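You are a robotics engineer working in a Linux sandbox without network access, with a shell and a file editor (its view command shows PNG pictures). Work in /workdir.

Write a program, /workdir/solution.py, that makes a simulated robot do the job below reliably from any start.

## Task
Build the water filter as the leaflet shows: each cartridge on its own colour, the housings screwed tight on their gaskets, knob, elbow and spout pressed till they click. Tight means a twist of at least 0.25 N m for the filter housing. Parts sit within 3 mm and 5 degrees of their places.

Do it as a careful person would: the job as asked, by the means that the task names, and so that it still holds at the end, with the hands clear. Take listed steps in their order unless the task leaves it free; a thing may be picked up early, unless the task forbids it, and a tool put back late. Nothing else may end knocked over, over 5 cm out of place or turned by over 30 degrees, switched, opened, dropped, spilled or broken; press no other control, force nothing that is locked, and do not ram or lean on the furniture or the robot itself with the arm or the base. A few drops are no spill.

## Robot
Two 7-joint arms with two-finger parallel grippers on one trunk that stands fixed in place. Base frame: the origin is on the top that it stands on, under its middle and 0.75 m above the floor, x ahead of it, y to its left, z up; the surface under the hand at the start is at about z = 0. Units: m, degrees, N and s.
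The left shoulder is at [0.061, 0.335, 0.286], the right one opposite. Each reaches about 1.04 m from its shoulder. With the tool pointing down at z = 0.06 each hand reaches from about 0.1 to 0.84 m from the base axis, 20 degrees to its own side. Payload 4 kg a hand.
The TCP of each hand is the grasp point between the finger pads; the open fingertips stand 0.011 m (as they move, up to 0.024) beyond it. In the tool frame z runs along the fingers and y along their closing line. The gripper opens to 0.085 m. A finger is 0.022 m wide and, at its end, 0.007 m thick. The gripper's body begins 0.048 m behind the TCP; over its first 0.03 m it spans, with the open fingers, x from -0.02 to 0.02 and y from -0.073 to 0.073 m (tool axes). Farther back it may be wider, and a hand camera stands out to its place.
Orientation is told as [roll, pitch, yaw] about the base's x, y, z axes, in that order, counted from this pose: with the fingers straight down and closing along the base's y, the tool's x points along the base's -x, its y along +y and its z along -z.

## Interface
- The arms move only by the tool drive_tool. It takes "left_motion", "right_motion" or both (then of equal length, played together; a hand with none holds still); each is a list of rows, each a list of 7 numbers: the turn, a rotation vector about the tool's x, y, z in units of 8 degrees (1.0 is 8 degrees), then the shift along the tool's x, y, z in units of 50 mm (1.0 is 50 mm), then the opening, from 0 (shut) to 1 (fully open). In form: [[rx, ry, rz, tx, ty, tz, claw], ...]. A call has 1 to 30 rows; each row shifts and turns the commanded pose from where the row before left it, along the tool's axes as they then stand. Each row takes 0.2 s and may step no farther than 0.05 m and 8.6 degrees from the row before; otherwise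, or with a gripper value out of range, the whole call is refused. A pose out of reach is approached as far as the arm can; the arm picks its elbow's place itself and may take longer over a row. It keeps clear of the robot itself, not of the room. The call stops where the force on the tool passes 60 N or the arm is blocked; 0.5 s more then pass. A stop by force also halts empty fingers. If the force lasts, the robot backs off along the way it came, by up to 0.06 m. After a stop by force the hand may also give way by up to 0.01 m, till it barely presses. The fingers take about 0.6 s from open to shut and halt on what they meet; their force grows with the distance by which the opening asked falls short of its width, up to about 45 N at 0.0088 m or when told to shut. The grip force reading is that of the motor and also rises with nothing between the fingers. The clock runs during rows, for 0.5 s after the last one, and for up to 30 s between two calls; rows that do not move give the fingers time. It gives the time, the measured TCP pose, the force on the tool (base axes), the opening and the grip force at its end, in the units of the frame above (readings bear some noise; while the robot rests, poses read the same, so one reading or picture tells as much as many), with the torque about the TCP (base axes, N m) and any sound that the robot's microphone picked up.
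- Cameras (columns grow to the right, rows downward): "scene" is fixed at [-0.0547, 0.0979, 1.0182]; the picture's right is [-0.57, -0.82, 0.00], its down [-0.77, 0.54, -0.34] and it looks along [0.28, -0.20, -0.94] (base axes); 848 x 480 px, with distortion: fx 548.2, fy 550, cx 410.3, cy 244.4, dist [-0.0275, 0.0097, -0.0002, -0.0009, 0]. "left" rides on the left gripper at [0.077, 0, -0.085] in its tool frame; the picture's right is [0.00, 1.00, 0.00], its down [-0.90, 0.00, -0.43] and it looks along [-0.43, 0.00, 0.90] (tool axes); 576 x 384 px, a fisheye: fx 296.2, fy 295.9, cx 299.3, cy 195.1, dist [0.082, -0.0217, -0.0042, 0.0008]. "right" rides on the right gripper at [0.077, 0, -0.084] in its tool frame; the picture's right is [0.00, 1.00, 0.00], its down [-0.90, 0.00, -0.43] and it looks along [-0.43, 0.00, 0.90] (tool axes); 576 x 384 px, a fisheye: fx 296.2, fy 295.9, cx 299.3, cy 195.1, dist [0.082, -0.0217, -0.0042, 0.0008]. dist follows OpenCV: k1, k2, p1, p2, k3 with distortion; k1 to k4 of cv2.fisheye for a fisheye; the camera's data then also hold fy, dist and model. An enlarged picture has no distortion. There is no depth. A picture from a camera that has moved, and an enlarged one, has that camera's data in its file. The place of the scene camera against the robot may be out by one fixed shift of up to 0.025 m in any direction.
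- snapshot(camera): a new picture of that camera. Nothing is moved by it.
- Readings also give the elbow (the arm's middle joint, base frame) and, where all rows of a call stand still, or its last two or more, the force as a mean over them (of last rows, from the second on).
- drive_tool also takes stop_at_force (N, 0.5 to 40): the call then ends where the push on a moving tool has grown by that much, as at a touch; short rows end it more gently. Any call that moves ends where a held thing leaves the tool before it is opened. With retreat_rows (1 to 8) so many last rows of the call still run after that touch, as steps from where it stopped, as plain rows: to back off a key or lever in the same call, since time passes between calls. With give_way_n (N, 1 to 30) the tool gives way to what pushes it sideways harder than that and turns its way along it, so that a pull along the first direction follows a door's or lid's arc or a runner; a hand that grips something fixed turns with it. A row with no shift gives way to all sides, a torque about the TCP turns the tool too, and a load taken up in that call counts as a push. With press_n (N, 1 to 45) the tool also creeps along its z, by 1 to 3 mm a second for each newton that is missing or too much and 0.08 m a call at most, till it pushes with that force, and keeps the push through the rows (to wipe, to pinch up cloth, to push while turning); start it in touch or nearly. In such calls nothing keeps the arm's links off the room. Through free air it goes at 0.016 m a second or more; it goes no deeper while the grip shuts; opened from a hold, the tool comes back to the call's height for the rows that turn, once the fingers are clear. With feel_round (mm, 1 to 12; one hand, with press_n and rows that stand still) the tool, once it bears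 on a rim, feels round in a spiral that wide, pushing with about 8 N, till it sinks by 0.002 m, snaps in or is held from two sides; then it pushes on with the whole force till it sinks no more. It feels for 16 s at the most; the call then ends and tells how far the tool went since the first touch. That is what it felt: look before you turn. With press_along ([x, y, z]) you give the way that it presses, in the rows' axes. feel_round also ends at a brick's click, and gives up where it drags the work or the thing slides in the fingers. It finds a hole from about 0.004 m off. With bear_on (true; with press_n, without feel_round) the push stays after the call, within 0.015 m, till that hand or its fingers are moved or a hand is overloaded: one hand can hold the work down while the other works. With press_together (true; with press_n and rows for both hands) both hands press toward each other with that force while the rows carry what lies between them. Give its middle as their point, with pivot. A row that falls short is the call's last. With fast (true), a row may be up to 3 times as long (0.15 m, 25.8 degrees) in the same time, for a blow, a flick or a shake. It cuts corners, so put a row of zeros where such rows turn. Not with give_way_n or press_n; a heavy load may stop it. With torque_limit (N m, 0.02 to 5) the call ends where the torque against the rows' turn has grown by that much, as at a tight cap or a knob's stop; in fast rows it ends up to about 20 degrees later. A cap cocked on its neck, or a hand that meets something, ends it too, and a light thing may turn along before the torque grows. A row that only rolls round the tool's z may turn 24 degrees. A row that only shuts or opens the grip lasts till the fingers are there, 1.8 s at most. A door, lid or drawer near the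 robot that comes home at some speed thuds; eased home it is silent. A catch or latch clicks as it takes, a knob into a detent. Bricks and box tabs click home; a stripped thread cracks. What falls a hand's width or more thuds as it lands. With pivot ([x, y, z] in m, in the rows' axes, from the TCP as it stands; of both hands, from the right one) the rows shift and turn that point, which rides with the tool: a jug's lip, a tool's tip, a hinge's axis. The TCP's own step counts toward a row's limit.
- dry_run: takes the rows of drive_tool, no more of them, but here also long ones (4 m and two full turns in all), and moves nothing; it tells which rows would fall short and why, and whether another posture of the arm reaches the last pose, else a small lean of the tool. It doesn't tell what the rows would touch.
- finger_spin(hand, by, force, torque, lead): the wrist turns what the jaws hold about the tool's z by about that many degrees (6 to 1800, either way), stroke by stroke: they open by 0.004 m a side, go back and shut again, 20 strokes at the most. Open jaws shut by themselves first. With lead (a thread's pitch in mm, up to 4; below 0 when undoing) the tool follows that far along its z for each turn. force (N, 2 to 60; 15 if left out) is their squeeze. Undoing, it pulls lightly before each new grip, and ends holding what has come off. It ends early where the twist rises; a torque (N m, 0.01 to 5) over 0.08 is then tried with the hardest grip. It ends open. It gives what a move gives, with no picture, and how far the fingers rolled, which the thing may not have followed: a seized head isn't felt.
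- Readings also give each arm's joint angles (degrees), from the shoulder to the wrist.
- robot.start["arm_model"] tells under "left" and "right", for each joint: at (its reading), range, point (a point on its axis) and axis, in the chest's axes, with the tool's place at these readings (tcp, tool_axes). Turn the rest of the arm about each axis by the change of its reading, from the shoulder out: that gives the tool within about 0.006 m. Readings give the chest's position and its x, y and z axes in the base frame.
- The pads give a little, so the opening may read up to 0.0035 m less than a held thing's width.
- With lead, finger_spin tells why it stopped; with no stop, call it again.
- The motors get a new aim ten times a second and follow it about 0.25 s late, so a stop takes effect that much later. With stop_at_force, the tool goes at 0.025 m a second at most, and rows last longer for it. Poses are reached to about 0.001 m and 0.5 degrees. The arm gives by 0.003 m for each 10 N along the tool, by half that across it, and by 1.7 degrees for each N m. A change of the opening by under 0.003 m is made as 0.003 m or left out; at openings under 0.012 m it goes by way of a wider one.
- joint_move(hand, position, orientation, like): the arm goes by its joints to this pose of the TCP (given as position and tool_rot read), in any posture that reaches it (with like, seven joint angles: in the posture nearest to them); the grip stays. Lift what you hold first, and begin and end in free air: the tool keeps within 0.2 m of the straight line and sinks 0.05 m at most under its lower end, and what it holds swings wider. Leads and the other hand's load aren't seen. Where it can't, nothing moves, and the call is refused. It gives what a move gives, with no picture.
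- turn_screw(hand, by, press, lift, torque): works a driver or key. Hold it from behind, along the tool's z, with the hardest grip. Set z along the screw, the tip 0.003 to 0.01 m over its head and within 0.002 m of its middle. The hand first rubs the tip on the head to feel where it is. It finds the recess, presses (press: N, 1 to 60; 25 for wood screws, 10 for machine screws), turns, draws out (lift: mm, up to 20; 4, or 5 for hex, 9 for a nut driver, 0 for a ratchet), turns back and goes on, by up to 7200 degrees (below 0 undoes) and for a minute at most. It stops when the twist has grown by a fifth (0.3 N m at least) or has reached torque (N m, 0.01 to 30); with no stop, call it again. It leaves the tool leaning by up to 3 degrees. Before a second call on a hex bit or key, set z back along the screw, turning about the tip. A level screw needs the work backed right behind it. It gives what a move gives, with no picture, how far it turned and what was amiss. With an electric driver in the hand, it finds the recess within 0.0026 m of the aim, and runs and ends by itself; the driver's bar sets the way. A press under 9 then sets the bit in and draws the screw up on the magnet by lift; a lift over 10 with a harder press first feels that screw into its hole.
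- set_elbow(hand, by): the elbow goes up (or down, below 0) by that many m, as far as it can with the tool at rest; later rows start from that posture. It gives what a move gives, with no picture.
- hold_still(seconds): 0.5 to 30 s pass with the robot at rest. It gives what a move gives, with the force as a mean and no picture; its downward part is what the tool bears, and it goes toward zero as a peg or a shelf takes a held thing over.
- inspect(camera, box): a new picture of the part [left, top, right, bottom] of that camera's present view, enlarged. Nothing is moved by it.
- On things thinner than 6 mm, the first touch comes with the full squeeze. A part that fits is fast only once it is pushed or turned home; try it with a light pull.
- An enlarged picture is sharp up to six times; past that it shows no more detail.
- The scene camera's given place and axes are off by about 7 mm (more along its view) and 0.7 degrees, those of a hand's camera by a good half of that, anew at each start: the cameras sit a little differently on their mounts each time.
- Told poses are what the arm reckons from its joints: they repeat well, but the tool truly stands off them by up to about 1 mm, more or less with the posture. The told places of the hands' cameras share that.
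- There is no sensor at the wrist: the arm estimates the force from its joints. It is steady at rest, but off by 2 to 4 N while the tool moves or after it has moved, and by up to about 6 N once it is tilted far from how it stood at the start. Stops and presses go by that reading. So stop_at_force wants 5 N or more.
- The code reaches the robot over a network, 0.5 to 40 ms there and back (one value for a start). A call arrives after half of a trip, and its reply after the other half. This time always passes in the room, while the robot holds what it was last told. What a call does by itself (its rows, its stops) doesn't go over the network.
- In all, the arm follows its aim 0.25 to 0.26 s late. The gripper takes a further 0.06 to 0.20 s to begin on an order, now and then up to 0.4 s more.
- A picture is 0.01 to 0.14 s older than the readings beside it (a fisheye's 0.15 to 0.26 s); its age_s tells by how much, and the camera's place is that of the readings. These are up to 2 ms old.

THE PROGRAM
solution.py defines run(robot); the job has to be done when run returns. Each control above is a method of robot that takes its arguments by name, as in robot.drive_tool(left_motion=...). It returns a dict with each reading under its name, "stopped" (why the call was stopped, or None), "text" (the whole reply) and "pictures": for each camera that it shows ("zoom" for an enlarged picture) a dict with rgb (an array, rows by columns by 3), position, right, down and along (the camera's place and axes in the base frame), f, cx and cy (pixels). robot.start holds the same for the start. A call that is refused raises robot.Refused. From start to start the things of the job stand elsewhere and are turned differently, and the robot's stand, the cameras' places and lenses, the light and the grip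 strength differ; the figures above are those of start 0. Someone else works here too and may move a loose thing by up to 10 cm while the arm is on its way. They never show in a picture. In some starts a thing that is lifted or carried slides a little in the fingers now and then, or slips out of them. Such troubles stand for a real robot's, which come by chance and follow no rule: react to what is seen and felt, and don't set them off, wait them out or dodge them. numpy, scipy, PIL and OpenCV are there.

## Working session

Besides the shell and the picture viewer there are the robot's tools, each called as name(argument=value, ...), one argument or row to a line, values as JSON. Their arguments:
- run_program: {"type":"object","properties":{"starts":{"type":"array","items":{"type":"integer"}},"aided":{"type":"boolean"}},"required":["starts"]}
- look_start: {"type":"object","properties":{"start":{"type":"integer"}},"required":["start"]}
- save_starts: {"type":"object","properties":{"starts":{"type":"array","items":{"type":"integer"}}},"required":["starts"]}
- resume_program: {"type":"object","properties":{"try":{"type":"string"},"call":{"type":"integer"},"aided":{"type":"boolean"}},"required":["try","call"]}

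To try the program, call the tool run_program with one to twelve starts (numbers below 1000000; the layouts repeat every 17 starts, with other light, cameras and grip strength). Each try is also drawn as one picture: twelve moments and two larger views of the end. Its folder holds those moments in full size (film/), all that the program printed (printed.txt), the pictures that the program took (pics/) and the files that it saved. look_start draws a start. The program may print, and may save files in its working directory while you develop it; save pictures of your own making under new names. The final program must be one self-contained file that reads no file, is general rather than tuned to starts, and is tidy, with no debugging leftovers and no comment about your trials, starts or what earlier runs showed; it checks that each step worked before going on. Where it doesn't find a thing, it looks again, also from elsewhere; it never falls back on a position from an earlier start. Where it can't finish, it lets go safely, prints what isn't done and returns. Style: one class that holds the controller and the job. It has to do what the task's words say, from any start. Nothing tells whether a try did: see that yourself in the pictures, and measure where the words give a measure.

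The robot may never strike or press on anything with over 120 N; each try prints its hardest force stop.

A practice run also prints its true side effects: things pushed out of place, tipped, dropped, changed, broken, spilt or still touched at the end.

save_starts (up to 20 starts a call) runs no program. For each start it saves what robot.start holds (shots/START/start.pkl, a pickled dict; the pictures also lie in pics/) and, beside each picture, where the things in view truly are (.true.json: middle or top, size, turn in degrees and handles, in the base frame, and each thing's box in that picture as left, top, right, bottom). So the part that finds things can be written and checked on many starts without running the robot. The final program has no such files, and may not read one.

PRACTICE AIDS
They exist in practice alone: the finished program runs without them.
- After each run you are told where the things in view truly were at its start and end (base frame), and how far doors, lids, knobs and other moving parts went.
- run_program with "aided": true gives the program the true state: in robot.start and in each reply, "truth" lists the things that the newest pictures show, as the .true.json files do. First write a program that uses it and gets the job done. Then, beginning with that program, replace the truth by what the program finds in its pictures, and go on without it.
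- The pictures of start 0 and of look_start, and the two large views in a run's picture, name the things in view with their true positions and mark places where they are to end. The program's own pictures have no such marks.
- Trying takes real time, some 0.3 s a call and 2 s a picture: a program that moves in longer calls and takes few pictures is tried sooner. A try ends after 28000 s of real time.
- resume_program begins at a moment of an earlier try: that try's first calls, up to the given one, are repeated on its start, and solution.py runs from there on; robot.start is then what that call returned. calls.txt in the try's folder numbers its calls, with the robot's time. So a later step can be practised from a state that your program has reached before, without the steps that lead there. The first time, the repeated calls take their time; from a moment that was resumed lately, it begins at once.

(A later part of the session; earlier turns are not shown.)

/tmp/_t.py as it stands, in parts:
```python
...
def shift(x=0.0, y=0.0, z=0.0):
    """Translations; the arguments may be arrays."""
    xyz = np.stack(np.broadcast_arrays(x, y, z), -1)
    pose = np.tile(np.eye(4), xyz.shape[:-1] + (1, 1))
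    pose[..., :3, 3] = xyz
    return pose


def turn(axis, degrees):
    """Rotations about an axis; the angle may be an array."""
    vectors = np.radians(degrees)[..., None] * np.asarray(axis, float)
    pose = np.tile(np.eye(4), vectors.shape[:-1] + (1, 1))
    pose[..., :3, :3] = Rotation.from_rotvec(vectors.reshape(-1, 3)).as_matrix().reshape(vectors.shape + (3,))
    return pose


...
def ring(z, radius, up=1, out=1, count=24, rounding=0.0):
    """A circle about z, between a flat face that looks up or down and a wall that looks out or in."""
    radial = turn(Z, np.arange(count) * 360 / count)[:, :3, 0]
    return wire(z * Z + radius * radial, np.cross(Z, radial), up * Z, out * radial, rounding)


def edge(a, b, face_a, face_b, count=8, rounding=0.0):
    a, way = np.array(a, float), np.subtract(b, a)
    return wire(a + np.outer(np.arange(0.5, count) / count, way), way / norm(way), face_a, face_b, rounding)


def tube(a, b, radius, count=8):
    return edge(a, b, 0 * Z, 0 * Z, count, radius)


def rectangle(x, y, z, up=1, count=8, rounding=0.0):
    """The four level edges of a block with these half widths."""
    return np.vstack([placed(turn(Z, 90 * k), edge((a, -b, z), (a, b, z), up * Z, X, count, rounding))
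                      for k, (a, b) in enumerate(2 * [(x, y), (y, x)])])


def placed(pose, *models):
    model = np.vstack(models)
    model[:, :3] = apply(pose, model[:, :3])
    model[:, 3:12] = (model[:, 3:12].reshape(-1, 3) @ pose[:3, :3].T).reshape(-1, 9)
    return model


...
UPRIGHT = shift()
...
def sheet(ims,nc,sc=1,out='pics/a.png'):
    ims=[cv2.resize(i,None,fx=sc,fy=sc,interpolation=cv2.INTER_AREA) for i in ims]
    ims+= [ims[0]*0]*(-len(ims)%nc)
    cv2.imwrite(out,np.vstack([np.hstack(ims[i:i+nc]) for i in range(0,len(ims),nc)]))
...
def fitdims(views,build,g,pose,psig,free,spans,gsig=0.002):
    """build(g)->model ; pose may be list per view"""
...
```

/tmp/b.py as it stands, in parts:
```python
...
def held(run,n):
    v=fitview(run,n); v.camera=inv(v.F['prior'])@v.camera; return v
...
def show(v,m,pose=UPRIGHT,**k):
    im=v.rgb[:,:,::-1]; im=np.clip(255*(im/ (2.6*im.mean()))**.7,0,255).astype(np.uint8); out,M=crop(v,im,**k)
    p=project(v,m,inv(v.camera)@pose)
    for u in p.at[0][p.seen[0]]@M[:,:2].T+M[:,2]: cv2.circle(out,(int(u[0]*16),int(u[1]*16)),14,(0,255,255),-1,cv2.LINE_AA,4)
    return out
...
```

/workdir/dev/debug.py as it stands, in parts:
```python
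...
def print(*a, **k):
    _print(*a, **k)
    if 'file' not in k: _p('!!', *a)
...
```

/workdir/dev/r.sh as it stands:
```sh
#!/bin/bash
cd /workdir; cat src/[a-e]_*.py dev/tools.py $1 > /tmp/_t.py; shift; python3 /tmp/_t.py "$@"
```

```bash
cd /workdir; sed -n 431,840p src/e_job.py
```

```text
        spans = np.geomspace([0.001] * 2 + [0.008] * len(views), [0.0004] * 2 + [0.0007] * len(views), 11)
        unknowns = adjust(sights + [(view, BASE.wires) for view in views], place, sigma, spans)
        self.mounts[hand] = moved(mount, unknowns[:6])
        self.move_base(moved(self.base.pose, unknowns[6:12]))
        for view in views:
            view.camera = view.tool @ self.mounts[hand]
        if min((match([view], BASE.wires, self.base.pose, 0.002)[0] for view in views[1:]), default=0) < 0.3:
            raise RuntimeError(f"the {hand} camera's views of the base don't agree")
        self.neck_colours = [colour_at(views[-1], placed(self.base.pose @ neck, ring(0.031, 0.01))[:, :3])
                             for neck in NECKS]

    def follow(self, thing, view, reach=0.01):
        """Measures a resting thing afresh, and tells whether it shows within reach of where it was."""
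        kind, wires = thing.kind, outline(thing.kind, thing.pose)
        spin = 5 if kind.round and lean(thing.pose) < 30 else 10
        guesses = [(thing.pose, (0.001, 0.001, 0.0003, 0.1, 0.1, 0.5))] * (thing is self.base) + [
            (thing.pose, (reach, reach, *play(kind, thing.pose), spin))]
        wires = wires[in_picture(view, apply(thing.pose, wires[:, :3]))]
        score, pose = best_fit([self.veiled(view, thing)], wires, guesses)
        if score:
            thing.pose = pose
            self.move_base(self.base.pose)
        return score > 0

    def follow_load(self, view):
        """Measures how the held thing sits in the fingers; it may have slid or swung between them."""
        thing, view = self.load, self.veiled(view, self.load)
        view.camera, points = self.mounts[thing.hand], np.vstack(thing.kind.pieces)
        pinch = points[norm(apply(thing.grip, points) - (fingertip(thing.width) - 0.008) * Z, axis=1).argmin()]
        sunk = shift(*np.outer(np.arange(-0.002, 0.021, 0.002), -view.tool[2, :3]).T) @ thing.grip
        if thing.kind is GASKET:
            guesses = [(thing.grip, (0.001, 0.0005, 0.0002, 4, 1.5, 2)), (thing.grip, (0.01, 0.0005, 0.0002, 18, 18, 2))]
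        else:
            guesses = [(thing.grip, (0.0005, 0.0005, 0.0005, 0.5, 1, 0.5)), (sunk, (0.001, 0.0005, 0.002, 1, 18, 1)),
                       (sunk, (0.008, 0.0005, 0.002, 1, 18, 1))]
        score, grip = best_fit([view], outline(thing.kind), guesses, pinch)
        if score:
            thing.grip, thing.pose = grip, view.tool @ grip
        return score > 0

    def forget(self, thing):
        self.things = [other for other in self.things if other is not thing]
        self.lost.append(thing)

    def examine(self, thing, hand, seat):
        """Looks at the base and at a part that was let go over a seat: in its socket, or else somewhere near."""
        kind = thing.kind
        view = self.look(hand, middle(kind, thing.pose), 0.07 + 0.3 * kind.top)
        self.follow(self.base, view, 0.018)
        homes = self.base.pose @ seat @ lifts(kind)
        if kind is GASKET:
            astray = homes[3:], (0.005, 0.005, 0.002, 26, 26, 4)
        else:
            astray = shift(z=-self.offset(thing, seat)[2, 3]) @ lifts(kind) @ thing.pose, (0.002, 0.002, 0.002, 3, 3, 4)
        score, pose = best_fit([self.veiled(view, thing)], kind.wires, [(homes, (0.0005, 0.0005, 0.002, 2, 2, 4)), astray])
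        if not score:
            self.forget(thing)
            raise RuntimeError(f"the {kind.name} doesn't show on its seat")
        thing.pose = pose

    # ------------------------------------------------------------ handling

    def holds(self, hand, width):
        return -0.004 < self.state[hand + "_gripper_width"] - width < 0.003

    def straddle(self, thing, hand, grasp, width):
        """Brings the open fingers down round a thing, looking at it before and after."""
        kind = thing.kind
        top = body(kind, thing.pose)[:, 2].max()
        lift = shift(z=top + 0.015 - apply(thing.pose @ grasp, hand_cloud(width))[:, 2].min())
        self.travel(hand, lift @ thing.pose @ grasp)
        self.set_fingers(hand, width + kind.room)
        for above, reach in ((True, 0.012), (False, 0.004)):
            if not self.follow(thing, self.look(hand, middle(kind, thing.pose), kind.radius + 0.02), reach):
                self.forget(thing)
                raise RuntimeError(f"the {kind.name} isn't where it was")
            self.settle(hand, (lift if above else UPRIGHT) @ thing.pose @ grasp)
            if above:
                self.lower(hand, thing.pose @ grasp)

    def pick(self, plan):
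        thing, hand, kind = plan.thing, plan.hand, plan.thing.kind
        self.straddle(thing, hand, plan.grasp, plan.width)
        if kind is GASKET:  # the fingertips go down to what it lies on
            self.drive(hand, shift(z=-0.002) @ self.tool(hand), step=0.001, stop_at_force=6)
        self.set_fingers(hand, kind.squeeze)
        if not self.holds(hand, plan.width):
            self.failed_poses.append(self.tool(hand))
            self.set_fingers(hand, plan.width + kind.room)
            self.forget(thing)
            raise RuntimeError("the fingers missed it")
        grip = inv(self.tool(hand)) @ thing.pose
        off = apply(grip, plan.grasp[:3, 3])
        thing.grip = shift(y=-off[1], z=-off[2] - 0.0006 if kind is GASKET else 0) @ grip
        thing.hand, thing.width, thing.origin, self.load = hand, plan.width, thing.pose, thing
        thing.goes = 0 if plan.stop is None else MAX_GOES
        if kind.stem and lean(thing.pose) < 9 and thing.pose[2, 3] < 0.01:
            self.draw_out()
        else:
            self.lift(0.03)

    def lift(self, height):
        if self.drive(self.load.hand, shift(z=height) @ self.tool(self.load.hand), step=0.005, stop_at_force=20):
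            self.release()
            raise RuntimeError("it doesn't come up")

    def draw_out(self):
        """Stands the held part up in its holder and lifts it out. If the stem jams, the holder comes along."""
        thing, hand = self.load, self.load.hand
        waist = shift(*apply(thing.pose, 0.008 * Z)) @ turn(Z, heading(thing.pose[:, 0]))
        thing.origin = waist @ shift(z=-0.008)
        if not self.holder_at(thing.origin):
            self.things.append(new_thing(HOLDER, thing.origin))
        for tilt in (0, 1.5, -1.5, 0.5):
            tool = waist @ turn(X, tilt) @ shift(z=-0.008) @ inv(thing.grip)
            self.lower(hand, tool)
            self.lift(0.045)
            if self.follow(self.holder_at(thing.origin), self.look(hand, waist[:3, 3], 0.04), 0.006):
                return

    def release(self):
        thing, self.load = self.load, None
        self.set_fingers(thing.hand, thing.width + thing.kind.room)

    def best_spin(self, goal):
        """How the held thing, if it is round, is best turned about its axis to be put at a pose."""
        thing = self.load
        spins = turn(Z, np.arange(0, 360, 5) if thing.kind.round else np.zeros(1))
        cost = self.strain(thing.hand, goal @ spins @ inv(thing.grip), thing.width, self.relief(thing, goal))
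        if not np.isfinite(cost.min()):
            raise RuntimeError(f"the {thing.kind.name} can't be put there as it is held")
        return spins[cost.argmin()]

    def set_down(self, pose):
        """Puts the held thing down on the table or a tray, or back into its holder."""
        thing, hand, holder = self.load, self.load.hand, self.holder_at(pose)
        self.travel(hand, shift(z=0.04) @ pose @ inv(thing.grip))
        view = self.look(hand, middle(thing.kind, thing.pose) - 0.015 * Z, thing.kind.radius + 0.035)
        self.follow_load(view)
        if holder and self.follow(holder, view):
            pose = frame(holder.pose[:3, 3], pose[:3, :3])
        self.settle(hand, shift(z=0.025) @ pose @ inv(thing.grip))
        self.drive(hand, shift(z=-0.002) @ pose @ inv(thing.grip), step=0.001, stop_at_force=6)
        if holder and thing.pose[2, 3] > pose[2, 3] + 0.008:
            self.feel(hand)
        if thing.pose[2, 3] > pose[2, 3] + 0.008:
            self.rise(hand, 0.02)
            raise RuntimeError(f"the {thing.kind.name} can't be put down there")
        self.release()
        if holder:
            thing.pose = pose @ thing.kind.rests[0]

    def feel(self, hand):
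        """Feels round for the hole whose rim the held part stands on, and tells whether it sank."""
        down = -self.tool(hand)[2, :3]
        return "sank" in (self.rows(hand, np.zeros((2, 6)), press_n=10, feel_round=4, press_along=down.tolist()) or "")

    def offset(self, thing, seat):
        """A thing's pose as seen from a seat."""
        return inv(self.base.pose @ seat) @ thing.pose

    def insert(self, seat):
        """Lines the held part up over its seat, lets it in and, if it snaps, presses it home."""
        thing, hand, kind = self.load, self.load.hand, self.load.kind
        spin = self.best_spin(self.base.pose @ seat @ shift(z=kind.mouth if kind is GASKET else kind.home))

        def tool_at(height):
            return self.base.pose @ seat @ shift(z=height) @ spin @ inv(thing.grip)

        self.travel(hand, tool_at(kind.hover))
        for height, radius in ((kind.hover, 0.11), (kind.mouth + 0.007, 0.07)):
            if height < kind.hover:
                self.lower(hand, tool_at(height))
            centre = apply(self.base.pose @ seat, (DECK + middle(kind, thing.pose)[2]) / 2 * Z)
            view = self.look(hand, centre, radius + 0.3 * kind.top)
            if not self.follow_load(view):
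                raise RuntimeError(f"the {kind.name} doesn't show in the hand")
            due = not thing.goes and in_picture(view, apply(self.base.pose @ seat, DECK * Z))
            if not self.follow(self.base, view) and due:
                self.find_base()
                raise RuntimeError("the base didn't show where it was")
            self.settle(hand, tool_at(height))
        if kind is GASKET:
            self.hook(hand, self.base.pose @ seat @ shift(z=RIM), tool_at(RIM))
        else:
            self.let_in(seat, tool_at)
        self.release()
        self.rise(hand, 0.03)
        self.examine(thing, hand, seat)

    def let_in(self, seat, tool_at):
        """Lowers the held part into its socket, feeling for that if it stops on the rim."""
        thing, hand, kind = self.load, self.load.hand, self.load.kind
        bottom = THREAD_START if kind is HOUSING else kind.home

        def outside():
            return self.offset(thing, seat)[2, 3] > (kind.mouth + bottom) / 2

        self.sounds = ""
        self.drive(hand, tool_at(bottom - 0.001), step=0.001, stop_at_force=7)
        sank = outside() and self.feel(hand)
        if kind.snaps and (sank or not outside()):
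            thing.fast = self.press(hand, tool_at(bottom - 0.004)[2, 3]) == "clicked"
        if outside() and not thing.fast and not (kind is HOUSING and sank):
            self.rise(hand, 0.025)
            raise RuntimeError(f"the {kind.name} doesn't go in")

    def hook(self, hand, rim, level):
        """Dips the gasket's far side behind a neck's rim and draws it up to the neck, so that it can drop over it.

        At the tool pose level the gasket would lie right on the rim.
        """
        near = rim @ turn(Z, heading((inv(rim) @ level)[:3, 3])) @ shift(x=0.024)
        for along, height in ((-0.0012, 0.0035), (-0.0012, 0.0015), (0.001, 0.001), (0.001, -0.001)):
            self.drive(hand, near @ shift(x=along, z=height) @ turn(Y, -4.5) @ inv(near) @ level, step=0.002)

    def press(self, hand, floor):
        """Pushes straight down, harder and harder, takes the push off again, and tells what ended it."""
        def outcome():
            if "snap" in self.sounds or "click" in self.sounds:
                return "clicked"
            return "firm" if push() > 48 else "low" if self.tool(hand)[2, 3] < floor else None

        def push():
            return self.state[hand + "_contact_force"][2]

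        for _ in range(25):
            if outcome() or self.drive(hand, shift(z=-0.0018) @ self.tool(hand), step=0.001):
                break
        ending = outcome()
        for _ in range(4):
            if push() > 7:
                self.rise(hand, push() / 3500)
        return ending

    def push_home(self, thing, seat):
        """Presses on a part's top with the shut fingertips."""
        kind = thing.kind
        tips = shift(z=kind.top) @ turn(Z, ROUND) @ turn(Y, np.array([[0], [-12], [12]])) @ DOWN @ shift(z=-fingertip(0))
        relief = self.relief(thing, thing.pose)
        hand, style, spin = self.cheapest([self.strain(hand, thing.pose @ tips, 0, relief) for hand in HANDS])
        tip = tips[style, spin]
        self.travel(hand, shift(z=0.02) @ thing.pose @ tip)
        self.set_fingers(hand, 0)
        self.examine(thing, hand, seat)
        self.settle(hand, shift(z=0.008) @ thing.pose @ tip)
        self.sounds = ""
        self.drive(hand, shift(z=-0.003) @ thing.pose @ tip, step=0.001, stop_at_force=7)
        thing.fast |= self.press(hand, self.tool(hand)[2, 3] - 0.02) in ("clicked", "firm")
        self.rise(hand, 0.03)
        self.set_fingers(hand, 0.05)
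        self.examine(thing, hand, seat)

    def strip_down(self, thing, seat):
        """Pushes a gasket that is stuck on a neck down to the deck, with a fingertip on either side of the neck."""
        opening = 0.051
        tips = turn(Z, ROUND) @ DOWN @ shift(z=-fingertip(opening))

        def tools_at(height):
            return shift(*0.004 * thing.pose[:2, 2]) @ self.base.pose @ seat @ shift(z=height) @ tips

        relief = self.relief(thing, self.base.pose @ seat)
        hand, spin = self.cheapest([self.strain(hand, tools_at(DECK + 0.013), opening, relief) + (hand != thing.hand)
                                    + 15 * abs(tools_at(0)[:, :3, 0] @ thing.pose[:3, 2]) for hand in HANDS])
        self.travel(hand, tools_at(RIM + 0.02)[spin])
        self.set_fingers(hand, opening)
        self.examine(thing, hand, seat)
        self.settle(hand, tools_at(RIM + 0.007)[spin])
        self.drive(hand, tools_at(DECK + 0.003)[spin], step=0.002, stop_at_force=10)
        self.rise(hand, 0.04)
        self.examine(thing, hand, seat)

    def screw(self, thing, seat, sense):
        """Turns a housing from above, stroke by stroke: down till it is tight, or (sense -1) a full turn back."""
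        thing.pose = frame(thing.pose[:3, 3], self.base.pose[:3, :3])
        relief, width = self.relief(thing, thing.pose), HOUSING.widths[0]
        grips = grasps(width, [0.074], [0], ROUND)[0].poses
        sweeps = thing.pose @ grips[:, None] @ turn(Z, sense * np.linspace(0, STROKE, 7))
        costs = [self.strain(hand, sweeps, width, relief) + (arm_inverse(self.arms[hand], sweeps)[0][..., 6] / 50) ** 2
                 + (hand != thing.hand) / 2 for hand in HANDS]  # far from its middle, the wrist rolls less truly
        hand, first = self.cheapest(np.max(costs, axis=2))
        self.straddle(thing, hand, grips[first], width)
        start, thing.fast = self.tool(hand), False
        for _ in range(16 if sense > 0 else 3):
            self.call("finger_spin", hand=hand, by=sense * STROKE, force=30, lead=sense * 1000 * PITCH,
                      torque=TIGHT if sense > 0 else 2 * TIGHT)
            if self.state["stopped"]:
                thing.fast = sense > 0 and "torque asked for" in self.state["stopped"]
                break
            height = max(self.tool(hand)[2, 3] - start[2, 3], HOUSING.home - THREAD_START - 0.001)
            self.drive(hand, shift(z=height) @ start)
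        self.rows(hand, np.zeros((3, 6)))
        self.rise(hand, 0.03)
        self.examine(thing, hand, seat)

    # ------------------------------------------------------------ the job

    def entered(self, thing, seat):
        """Whether a part is in its socket, if perhaps not all the way."""
        pose, kind = self.offset(thing, seat), thing.kind
        return norm(pose[:2, 3]) < 0.005 and pose[2, 3] < kind.mouth - 0.001 and lean(pose) < 12 + 18 * (kind is GASKET)

    def seated(self, thing, seat):
        pose, kind = self.offset(thing, seat), thing.kind
        return (norm(pose[:2, 3]) < (0.005 if thing.fast else 0.003) and abs(pose[2, 3] - kind.home) < 0.003
                and lean(pose) < 4.5 and (kind.round or abs(heading(pose[:, 0])) < 4.5)
                and (thing.fast or not (kind.snaps or kind is HOUSING)))

    def candidates(self, kind, seat):
        """The loose parts that may go on a seat: for a cartridge, the one whose colour matches the neck's."""
        loose = self.loose(kind)
        if kind is not CARTRIDGE:
            return [thing for thing in loose if norm(self.offset(thing, seat)[:2, 3]) < 0.04] or loose
        first = [neck is seat for neck in NECKS].index(True)
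        return min(permutations(loose), key=lambda order: sum(
            norm(thing.colour - colour) for thing, colour in zip(order, self.neck_colours[first:])))[:1]

    def attempt(self, kind, seat, troubled):
        """One go at fitting a part, from whatever state the goes before left, of which so many were troubled."""
        if self.load and self.load.goes >= MAX_GOES:
            self.set_down(self.load.origin)
        if not self.load:
            if troubled:
                self.find_base()
            self.survey()
        begun = self.entered if kind.snaps or kind is HOUSING or kind is GASKET and troubled % 2 == 0 else self.seated
        thing = self.load or next((thing for thing in self.candidates(kind, seat) if begun(thing, seat)), None)
        if not thing:
            goal = self.base.pose @ seat @ shift(z=kind.mouth if kind is GASKET else kind.home)
            plan = self.choose(self.candidates(kind, seat), goal)
            thing = plan.thing
            self.pick(plan)
            if plan.stop is not None:
                self.set_down(plan.stop @ self.best_spin(plan.stop))
                return False
        if self.load:
            self.insert(seat)
        if self.entered(thing, seat) and not self.seated(thing, seat):
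            if kind is HOUSING:
                if thing.fast and self.offset(thing, seat)[2, 3] > kind.home + 0.003:  # it binds before it is down
                    self.screw(thing, seat, -1)
                self.screw(thing, seat, 1)
            elif kind is GASKET:
                self.strip_down(thing, seat)
            elif kind.snaps:
                self.push_home(thing, seat)
        if not self.seated(thing, seat):
            raise RuntimeError(f"the {kind.name} doesn't sit right")
        thing.seat = inv(self.base.pose) @ thing.pose
        wires = self.base.kind.wires
        if kind is not GASKET:
            covered = norm(wires[:, :2] - seat[:2, 3], axis=1) < (0.026 if kind is HOUSING else 0.02)
            self.base.kind = Record(**{**vars(BASE), "wires": wires[~covered], "contrasts": [], "sure": 0.3})
        return True

    def install(self, kind, seat):
        troubled = 0
        for _ in range(16):
            try:
                if self.attempt(kind, seat, troubled):
                    return
            except self.troubles as trouble:
                print(f"{kind.name}: {trouble}")
                troubled += 1
                if self.load:
                    self.load.goes += 1
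        raise RuntimeError(f"the {kind.name} couldn't be fitted")

    def prepare(self, hand):
        for _ in range(3):
            try:
                self.park(HANDS[hand == "left"])
                return self.calibrate(hand)
            except self.troubles as trouble:
                print(f"{hand} camera: {trouble}")
        raise RuntimeError(f"the {hand} camera couldn't be set up")

    def withdraw(self):
        """Puts back what is still held, or else puts it down where it is, and takes both hands clear."""
        with suppress(*self.troubles):
            if self.load:
                self.set_down(self.load.origin)
        with suppress(*self.troubles):
            if self.load:
                down = shift(z=-body(self.load.kind, self.load.pose)[:, 2].min())
                self.drive(self.load.hand, down @ self.tool(self.load.hand), step=0.005, stop_at_force=8)
                self.release()
        for hand in HANDS:
            with suppress(*self.troubles):
                self.park(hand)

    def build(self):
        try:
            for hand in HANDS:
                self.prepare(hand)
            while self.steps:
                self.install(*self.steps[0])
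                self.steps.pop(0)
        except RuntimeError as trouble:
            print(f"Stopped, as {trouble}. Not done:", ", ".join(kind.name for kind, _ in self.steps))
        self.withdraw()


def run(robot):
    FilterBuilder(robot).build()
```

```bash
cd /workdir; cat /tmp/el.py; cat dev/tools.py; cat dev/mk.sh; cat dev/debug.py
```

```text
H=[('023_start34',3),('023_start35',3),('023_start36',3),('023_start37',3),('023_start38',3),('023_start41',3),('023_start42',3),('023_start46',3),('026_start51',4),('026_start52',4),('026_start55',4),('026_start56',4),('026_start59',4),('026_start63',7)]
def held(run,n):
    v=fitview(run,n); v.camera=inv(v.F['prior'])@v.camera; return v
def crop(v,im,c=(0,0,.02),r=.028,n=330):
    u=pixels(v,np.array(c)); k=r*v.f/norm(v.camera[:3,3]-c)
    M=np.array([[n/2/k,0,n/2-u[0]*n/2/k],[0,n/2/k,n/2-u[1]*n/2/k]]); out=cv2.warpAffine(im,M,(n,n),flags=cv2.INTER_CUBIC); return out,M
def show(v,m,pose=UPRIGHT,**k):
    im=v.rgb[:,:,::-1]; im=np.clip(255*(im/ (2.6*im.mean()))**.7,0,255).astype(np.uint8); out,M=crop(v,im,**k)
    p=project(v,m,inv(v.camera)@pose)
    for u in p.at[0][p.seen[0]]@M[:,:2].T+M[:,2]: cv2.circle(out,(int(u[0]*16),int(u[1]*16)),14,(0,255,255),-1,cv2.LINE_AA,4)
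    return out
import pickle,json,glob,sys,os
np.set_printoptions(precision=4,suppress=True,linewidth=200)
def load(run):
    V=pickle.load(open(f'{run}/views.pkl','rb')); out=[]
    for f,v in zip(sorted(glob.glob(f'{run}/pics/*_zoom.png')),V):
        j=json.load(open(f[:-4]+'.json')); j['rgb']=cv2.imread(f)[:,:,::-1]
        w=make_view(j,v['read']@v.get('mount',v['nominal'])); w.file=f; w.info=v; w.tool=v['read']; w.hand=v['hand']; hide_behind(w,w.tool,gripper_pieces(v['opening'])); out.append(w)
    return out
def draw(view,model,pose,im=None,col=(0,255,255),r=12):
    im=view.rgb[:,:,::-1].astype(np.uint8).copy() if im is None else im
    p=project(view,model,inv(view.camera)@pose); at,seen=p.at,p.seen
    for u in at[0][seen[0]]: cv2.circle(im,(int(u[0]*16),int(u[1]*16)),r,col,-1,cv2.LINE_AA,4)
    return im
def sheet(ims,nc,sc=1,out='pics/a.png'):
    ims=[cv2.resize(i,None,fx=sc,fy=sc,interpolation=cv2.INTER_AREA) for i in ims]
    ims+= [ims[0]*0]*(-len(ims)%nc)
    cv2.imwrite(out,np.vstack([np.hstack(ims[i:i+nc]) for i in range(0,len(ims),nc)]))
def onplane(view,u,pose,axis,val):
    c=inv(pose)@view.camera; d=c[:3,:3]@np.append((np.array(u,float)-view.centre)/view.f,1)
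    return c[:3,3]+d*(val-c[axis,3])/d[axis]
def truth(s):
    th={}
    for c in ('scene','left','right'):
        for o in json.load(open(f'/workdir/shots/{s}/pics/000_{c}.true.json'))['things']: th[(o['name'],tuple(o['centre']))]=o
    return list(th.values())
def told(f,corr=np.zeros(6)):
    j=json.load(open(f[:-4]+'.json')); j['rgb']=cv2.imread(f)[:,:,::-1]
    v=make_view(j,camera_pose(j)@moved(np.eye(4),corr)); v.file=f; return v
def fitdims(views,build,g,pose,psig,free,spans,gsig=0.002):
    """build(g)->model ; pose may be list per view"""
    K=list(free); x=np.zeros(6+len(K)); sig=np.r_[np.maximum(psig,1e-7),[gsig]*len(K)]
    def M(x): return build({**g,**{k:g[k]+d for k,d in zip(K,x[6:])}}),moved(pose,x[:6])
    for span in spans:
        J,O,W,S=[],[],[],[]
        ms=[M(x+e) for e in 1e-6*np.eye(len(x)+1,len(x),-1)]
        for v in views:
            pr=[(q.at,q.tangents,q.depth,q.seen) for q in (project(v,m,inv(v.camera)@p) for m,p in ms)]
            at,t,d,seen=[a[0] for a in pr[0]]; u=np.flatnonzero(seen)
            if getattr(v,'mask',None) is not None: u=u[v.mask[at[u,1].astype(int),at[u,0].astype(int)]==0]
            if len(u)<5: continue
            n=t[u,::-1]*[1,-1]/norm(t[u],axis=1,keepdims=True); w=max(span*v.f/np.median(d[u]),2)
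            o,wt=nearest_edges(v,at[u],n,w)
            J.append(np.array([((p[0][0][u]-at[u])*n).sum(1)/1e-6 for p in pr[1:]]).T); O.append(o); W.append(wt); S.append(np.full(len(u),w))
        J,O,W,S=map(np.concatenate,(J,O,W,S)); st=np.zeros(len(x))
        for part in (1,.7,.5,.35,.25,.25):
            tr=W/(1+((O-J@st)/(part*S))**2)**2/(0.4*S)**2
            st=np.linalg.solve(J.T@(tr[:,None]*J)+np.diag(sig**-2),J.T@(tr*O)-x/sig**2)
        x+=st
    print('share %.2f'%np.mean((W>.2)&(abs(O-J@st)<.6*S)),'pose',(x[:3]*1e3).round(2),np.degrees(x[3:6]).round(2),{k:round(float(g[k]+d)*1e3,2) for k,d in zip(K,x[6:])})
    return M(x)
def fitview(run,n):
    run='/workdir/runs/'+run
    F=next(f for f in pickle.load(open(f'{run}/fits.pkl','rb')) if f['n']==n)
    f=sorted(glob.glob(f'{run}/pics/*_zoom.png'))[F['pic']-1]
    j=json.load(open(f[:-4]+'.json')); j['rgb']=cv2.imread(f)[:,:,::-1]
    v=make_view(j,F['camera']); v.tool=F['tool']; v.veil=cv2.imdecode(F['veil'],-1).astype(np.float32)/1e4; v.F=F; v.file=f
    return v
#!/bin/bash
# dev/mk.sh final | [DROP="dict(elbow=1)"] [SEED=n] [FROM="run time"] [NSTEPS=n] dev/mk.sh [only kinds...]
cd /workdir
if [ "$1" = final ]; then cat src/[a-e]_*.py > solution.py; else (cat src/[a-e]_*.py dev/debug.py; echo "ONLY='$*'.split(); DROP=${DROP:-dict()}; SEED=${SEED:-0}; NSTEPS=${NSTEPS:-99}"
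python3 - $FROM <<'P'
import sys,pickle,base64
if len(sys.argv)<3: print('STATE=None')
else:
    S=pickle.load(open(f'runs/{sys.argv[1]}/states.pkl','rb')); t=min(S,key=lambda t:abs(t-float(sys.argv[2])))
    print('STATE=%r'%base64.b64encode(S[t]))
    L=[l.split() for l in open(f'runs/{sys.argv[1]}/calls.txt') if l[0].isdigit()]
    print('state at',t,'calls',[l for l in L if abs(float(l[1])-t)<.3],file=sys.stderr)
P
) > solution.py; fi
python3 -c "import runpy,os;os.chdir('/tmp');runpy.run_path('/workdir/solution.py')"


# ======== development logging ========
import re as _re, base64 as _b64, zlib as _zl, pickle as _pk, traceback as _tb, time as _tm
np.set_printoptions(precision=4, suppress=True, linewidth=250)
_LOG = open('log.txt', 'w'); _S = Record(n=0, last='', name='', job=None, fits=[], pics=0)
def _p(*a): print('%6.1f' % _S.job.state['time_s'], *a, file=_LOG, flush=True)
def _ps(p): return '(%.1f %.1f %.1f|%.1f %.1f %.1f)' % (*p[:3, 3] * 1e3, *Rotation.from_matrix(p[:3, :3]).as_rotvec(degrees=True))
def _draw(view, model, pose, text):
    im = view.rgb[:, :, ::-1].astype(np.uint8).copy(); q = project(view, model, inv(view.camera) @ pose)
    for u in q.at[0][q.seen[0]]: cv2.circle(im, (int(u[0] * 16), int(u[1] * 16)), 16, (0, 255, 255), -1, cv2.LINE_AA, 4)
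    _S.n += 1; cv2.putText(im, '%d %s' % (_S.n, text), (5, 22), 0, .7, (255, 255, 255), 2); cv2.imwrite('fit%03d.jpg' % _S.n, im)
_bf = best_fit
def best_fit(views, model, guesses, pivot=None):
    view = views[-1]; guesses = list(guesses); s, p = out = _bf(views, model, guesses, pivot); name = _S.name; poses = guesses[0][0]
    if p is None: p = poses.reshape(-1, 4, 4)[len(poses.reshape(-1,4,4))//2]
    if len(model) < 9: return out
    _draw(view, model, p, '%s %.2f' % (name, s)); _S.prev = _S.last; _S.last = '#%d %.2f' % (_S.n, s)
    _S.fits.append(dict(n=_S.n, pic=view.pic, name=name, camera=view.camera, tool=view.tool, pose=p, score=s, veil=cv2.imencode('.png', np.uint16(np.minimum(view.veil, 6) * 1e4))[1], model=model.astype(np.float32), prior=poses.reshape(-1,4,4)[len(poses.reshape(-1,4,4))//2]))
    return out
def _wrap(name, before=None, after=None):
    f = getattr(FilterBuilder, name)
    def g(self, *a, **k):
        _S.job = self; c = before(self, *a, **k) if before else None
        r = f(self, *a, **k)
        if after: after(self, r, c, *a, **k)
        return r
    setattr(FilterBuilder, name, g)
def _call(J, r, c, control, **k):
    st = J.state; h = k.get('hand') or ('left' if 'left_motion' in k else 'right' if 'right_motion' in k else None)
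    if not h: return
    ex = [l[:260] for l in st['text'].split('\n') if not l.startswith(('left', 'right', 'time_s', 'chest', 'stops so', 'stopped in'))]
    o = {a: b for a, b in k.items() if a in ('stop_at_force', 'press_n', 'feel_round')}
    _p('      .', control[0], h[0], len(k.get(h + '_motion', [])), (np.array(st[h + '_position']) * 1e3).round(1).tolist(), 'F', st[h + '_contact_force'], 'T', st[h + '_ft_torque'][2], 'w', st[h + '_gripper_width'], 'q', [round(st[h + '_joint angles'][i]) for i in (2, 6)], *o.values(), _re.sub('the force on the tool changed by as much.*', 'touch', (st['stopped'] or '').replace('stopped in ',''))[:200], *ex)
_oc = FilterBuilder.call
def _nc(J, control, **k):
    _S.job = J; rb = J.robot
    class P:
        Refused = rb.Refused
        def __getattr__(s, n):
            def f(**kk):
                J.robot = rb; r = getattr(rb, n)(**kk); J.state.update(r); _call(J, r, None, control, **k); return r
            return f
    J.robot = P()
    try: return _oc(J, control, **k)
    finally: J.robot = rb
FilterBuilder.call = _nc
def _look(J, r, c, *a, **k): _S.pics += 1; r.pic = _S.pics
_wrap('look', after=_look)
def _nm(t): _S.name = t.kind.name; return t
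_wrap('follow', lambda J, t, *a: _nm(t).pose, lambda J, r, c, t, *a: _p('   follow', t.kind.name, _S.last, r, 'd', _ps(frame(middle(t.kind, t.pose) - middle(t.kind, c), t.pose[:3, :3] @ c[:3, :3].T))))
_wrap('follow_load', lambda J, v: _nm(J.load).grip, lambda J, r, c, v: _p('   load', _S.last, r, 'd', _ps(frame(J.load.grip[:3, 3] - c[:3, 3], J.load.grip[:3, :3] @ c[:3, :3].T))))
_wrap('examine', lambda J, t, *a: _nm(t), after=lambda J, r, c, t, h, seat, *a: _p('   examine', _S.last, _ps(J.offset(t, seat)), 'lean %.1f' % lean(J.offset(t, seat)), t.fast))
_wrap('settle', after=lambda J, r, c, h, g, w=.0007: w < .001 and _p('      . settled', _ps(inv(g) @ J.tool(h))))
_wrap('note', after=lambda J, t, c, k, p, v: _p('  found', k.name, middle(k, p), 'lean %d' % lean(p), '%.2f' % likeness([J.veiled(v, t)], k, p), t.colour if k is CARTRIDGE else '', 'pic', v.pic))
_wrap('locate', lambda J, t, v: _nm(t).pose, lambda J, r, c, t, v: _p('   locate', _S.last, any(t is o for o in J.things), middle(t.kind, t.pose), 'lean %.0f' % lean(t.pose), 'd', _ps(frame(middle(t.kind, t.pose) - middle(t.kind, c), t.pose[:3, :3] @ c[:3, :3].T))))
_wrap('forget', lambda J, t: _p('   forget', t.kind.name, middle(t.kind, t.pose)))
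_wrap('bare_spots', after=lambda J, r, c: _p('   bare spots', np.round(r, 2).tolist()))
_wrap('calibrate', lambda J, h: J.mounts[h], lambda J, r, c, h: _p('calibrated', h, _ps(inv(c) @ J.mounts[h]), 'base', _ps(J.base.pose), np.round(np.float64(J.neck_colours), 2).tolist()))
_wrap('choose', after=lambda J, r, *a: _p('  plan', r.thing.kind.name, r.hand, 'cost %.1f tilt %d w %.3f' % (r.cost, 180 - lean(r.thing.pose @ r.grasp), r.width), middle(r.thing.kind, r.thing.pose), 'lean %d' % lean(r.thing.pose), '' if r.stop is None else 'via ' + _ps(r.stop)))
_wrap('install', lambda J, k, s: _p('INSTALL', k.name))
for _n in ('draw_out', 'insert', 'screw', 'push_home', 'strip_down', 'find_base', 'set_down'): _wrap(_n, lambda J, *a, _n=_n, **k: _p('  ' + _n))
_wrap('press', after=lambda J, r, *a: _p('   press', r))
_print = print
def print(*a, **k):
    _print(*a, **k)
    if 'file' not in k: _p('!!', *a)
_KINDS = {k.name: k for k in (*PARTS, HOLDER)}
class _Pick(_pk.Pickler):
    def persistent_id(s, o): return next((n for n, k in [*_KINDS.items(), *enumerate([*NECKS, INLET, STEM, OUTLET])] if k is o), None) if isinstance(o, (Record, np.ndarray)) else None
    def reducer_override(s, o): return NotImplemented
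class _Unp(_pk.Unpickler):
    def persistent_load(s, n): return _KINDS[n] if isinstance(n, str) else [*NECKS, INLET, STEM, OUTLET][n]
def _dump(J, *a):
    import io
    d = {k: v for k, v in vars(J).items() if k not in ('robot', 'troubles', 'install')}
    d['state'] = {k: v for k, v in J.state.items() if k != 'pictures'}; d['lenses'] = {h: {**l, 'rgb': np.zeros(l['rgb'].shape[:2], bool)} for h, l in J.lenses.items()}
    con = [(t, t.kind) for t in J.things if t is J.base]
    for t, k in con: t.kind = Record(**{**vars(k), 'contrasts': len(k.contrasts)})
    b = io.BytesIO(); _Pick(b).dump(d)
    for t, k in con: t.kind = k
    _S.states[J.state['time_s']] = _zl.compress(b.getvalue())
_S.states = {}; _wrap('attempt', _dump)
def _drop(J):
    t = J.load; _S.drop = None; _p('** DROP', t.kind.name, middle(t.kind, t.pose)); J.set_fingers(t.hand, t.width + max(t.kind.room, .012))
    J.forget(t); J.release(); raise RuntimeError('dropped')
def _picked(J, r, c, plan):
    t = plan.thing; _S.drop = None
    if not getattr(t, 'dropped', 0) and _S.dropped.count(len(J.steps)) < 1 and _S.rng.random() < DROP.get(t.kind.name, 0):
        _S.drop = _S.rng.choice(['mid', 'mid', 'mid', 'mid', 'hover', 'low']); _S.dropped.append(len(J.steps))
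_S.drop = None; _S.dropped = []; _wrap('pick', after=_picked)
_sw = FilterBuilder.swing
def _swing(J, hand, a, b):
    if _S.drop == 'mid' and J.load and J.load.hand == hand:
        _S.drop = None; _sw(J, hand, a, a + (b - a) * _S.rng.uniform(.03, 1)); _drop(J)
    _sw(J, hand, a, b)
FilterBuilder.swing = _swing
_wrap('lower', lambda J, *a: J.load and _S.drop == 'hover' and _drop(J), lambda J, *a: J.load and _S.drop == 'low' and _drop(J))
def run(robot):
    if STATE:
        import io
        J = _S.job = FilterBuilder.__new__(FilterBuilder); vars(J).update(_Unp(io.BytesIO(_zl.decompress(_b64.b64decode(STATE)))).load())
        J.robot, J.troubles = robot, (RuntimeError, robot.Refused); J.prepare = lambda h: None; J.base.kind.contrasts = BASE.contrasts[:J.base.kind.contrasts]
        _p('resumed', robot.start.get('time_s')); J.steps = J.steps[:NSTEPS]
    else: J = _S.job = FilterBuilder(robot)
    _S.rng = np.random.default_rng(int(abs(sum(J.state['left_joint angles']) + 7 * sum(J.state['right_position'])) * 1e4) + SEED)
    inst = J.install
    def install(k, s):
        if ONLY and k.name not in ONLY: return
        try: inst(k, s)
        except RuntimeError as e:
            if not DROP: raise
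            print('FAILED', e); J.withdraw()
            for q in PARTS: q.count -= J.missing(q)
    J.install = install
    try: J.build()
    except Exception: _p(_tb.format_exc()); _print('crashed')
    _p('END cpu %d' % _tm.process_time())
    _pk.dump(_S.fits, open('fits.pkl', 'wb')); _pk.dump(_S.states, open('states.pkl', 'wb'))
```

```bash
cd /workdir; cat > /tmp/a.py <<'E'
V=[held(*h) for h in H]
for h,v in zip(H,V): print(h, v.F['name'], v.camera[:3,3].round(3), 'score %.2f'%v.F['score'])
def build(g):
    b,r=g['b'],g['r']; w=b-r
    corner = edge((w,w,g['lo']+r), (w,w,g['hi']-r), X, Y, 6, r)
    nose = placed(shift(z=g['nz']) @ turn(X, -90), tube((0, 0, 0.010), (0, 0, 0.021), g['nr'], 6),
                  ring(g['n1'], g['nr'], count=16), ring(g['n2'], g['n2r'], count=12))
    return np.vstack([nose, *(placed(turn(Z, 90 * k), corner) for k in range(4)),
                      rectangle(w,w,g['hi']-r, 1, 6, r), rectangle(w,w,g['lo']+r, -1, 6, r),
                      tube((0, 0, 0.004), (0, 0, 0.011), g['sr'], 5), ring(g['f'], g['fr'], up=-1, count=20)])
g=dict(b=.009,r=.002,lo=.0184,hi=.0384,nz=.0292,nr=.0074,n1=.0215,n2=.0256,n2r=.005,sr=.006,f=.0015,fr=.006)
good=[v for h,v in zip(H,V) if h[0] not in('023_start37','023_start38')]
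m,p=fitdims(good,build,g,UPRIGHT,np.array([0,0,0,0,0,0.]),[k for k in g if k!='r'],np.geomspace(.0015,.0005,8))
sheet([show(v,m,n=400) for v in V[:12]],4)
E
cat /tmp/el.py /tmp/a.py > /tmp/b.py; dev/r.sh /tmp/b.py
```

```text
('023_start34', 3) elbow [-0.001 -0.08   0.118] score 0.58
('023_start35', 3) elbow [ 0.001 -0.076  0.132] score 0.38
('023_start36', 3) elbow [-0.101  0.004  0.101] score 0.60
('023_start37', 3) elbow [-0.121  0.005  0.082] score 0.52
('023_start38', 3) elbow [ 0.005 -0.102  0.113] score 0.55
('023_start41', 3) elbow [-0.103  0.012  0.104] score 0.63
('023_start42', 3) elbow [-0.002 -0.073  0.129] score 0.39
('023_start46', 3) elbow [-0.001 -0.03   0.157] score 0.48
('026_start51', 4) elbow [ 0.    -0.112  0.101] score 0.57
('026_start52', 4) elbow [ 0.003 -0.077  0.131] score 0.41
('026_start55', 4) elbow [-0.002 -0.105  0.105] score 0.52
('026_start56', 4) elbow [ 0.002 -0.084  0.125] score 0.45
('026_start59', 4) elbow [-0.1    0.01   0.111] score 0.52
('026_start63', 7) elbow [-0.004 -0.069  0.13 ] score 0.43
share 0.79 pose [ 0. -0.  0.] [ 0.  0. -0.] {'b': 8.41, 'lo': 18.19, 'hi': 38.48, 'nz': 29.07, 'nr': 7.22, 'n1': 21.35, 'n2': 25.25, 'n2r': 5.33, 'sr': 5.64, 'f': 2.46, 'fr': 5.8}
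```

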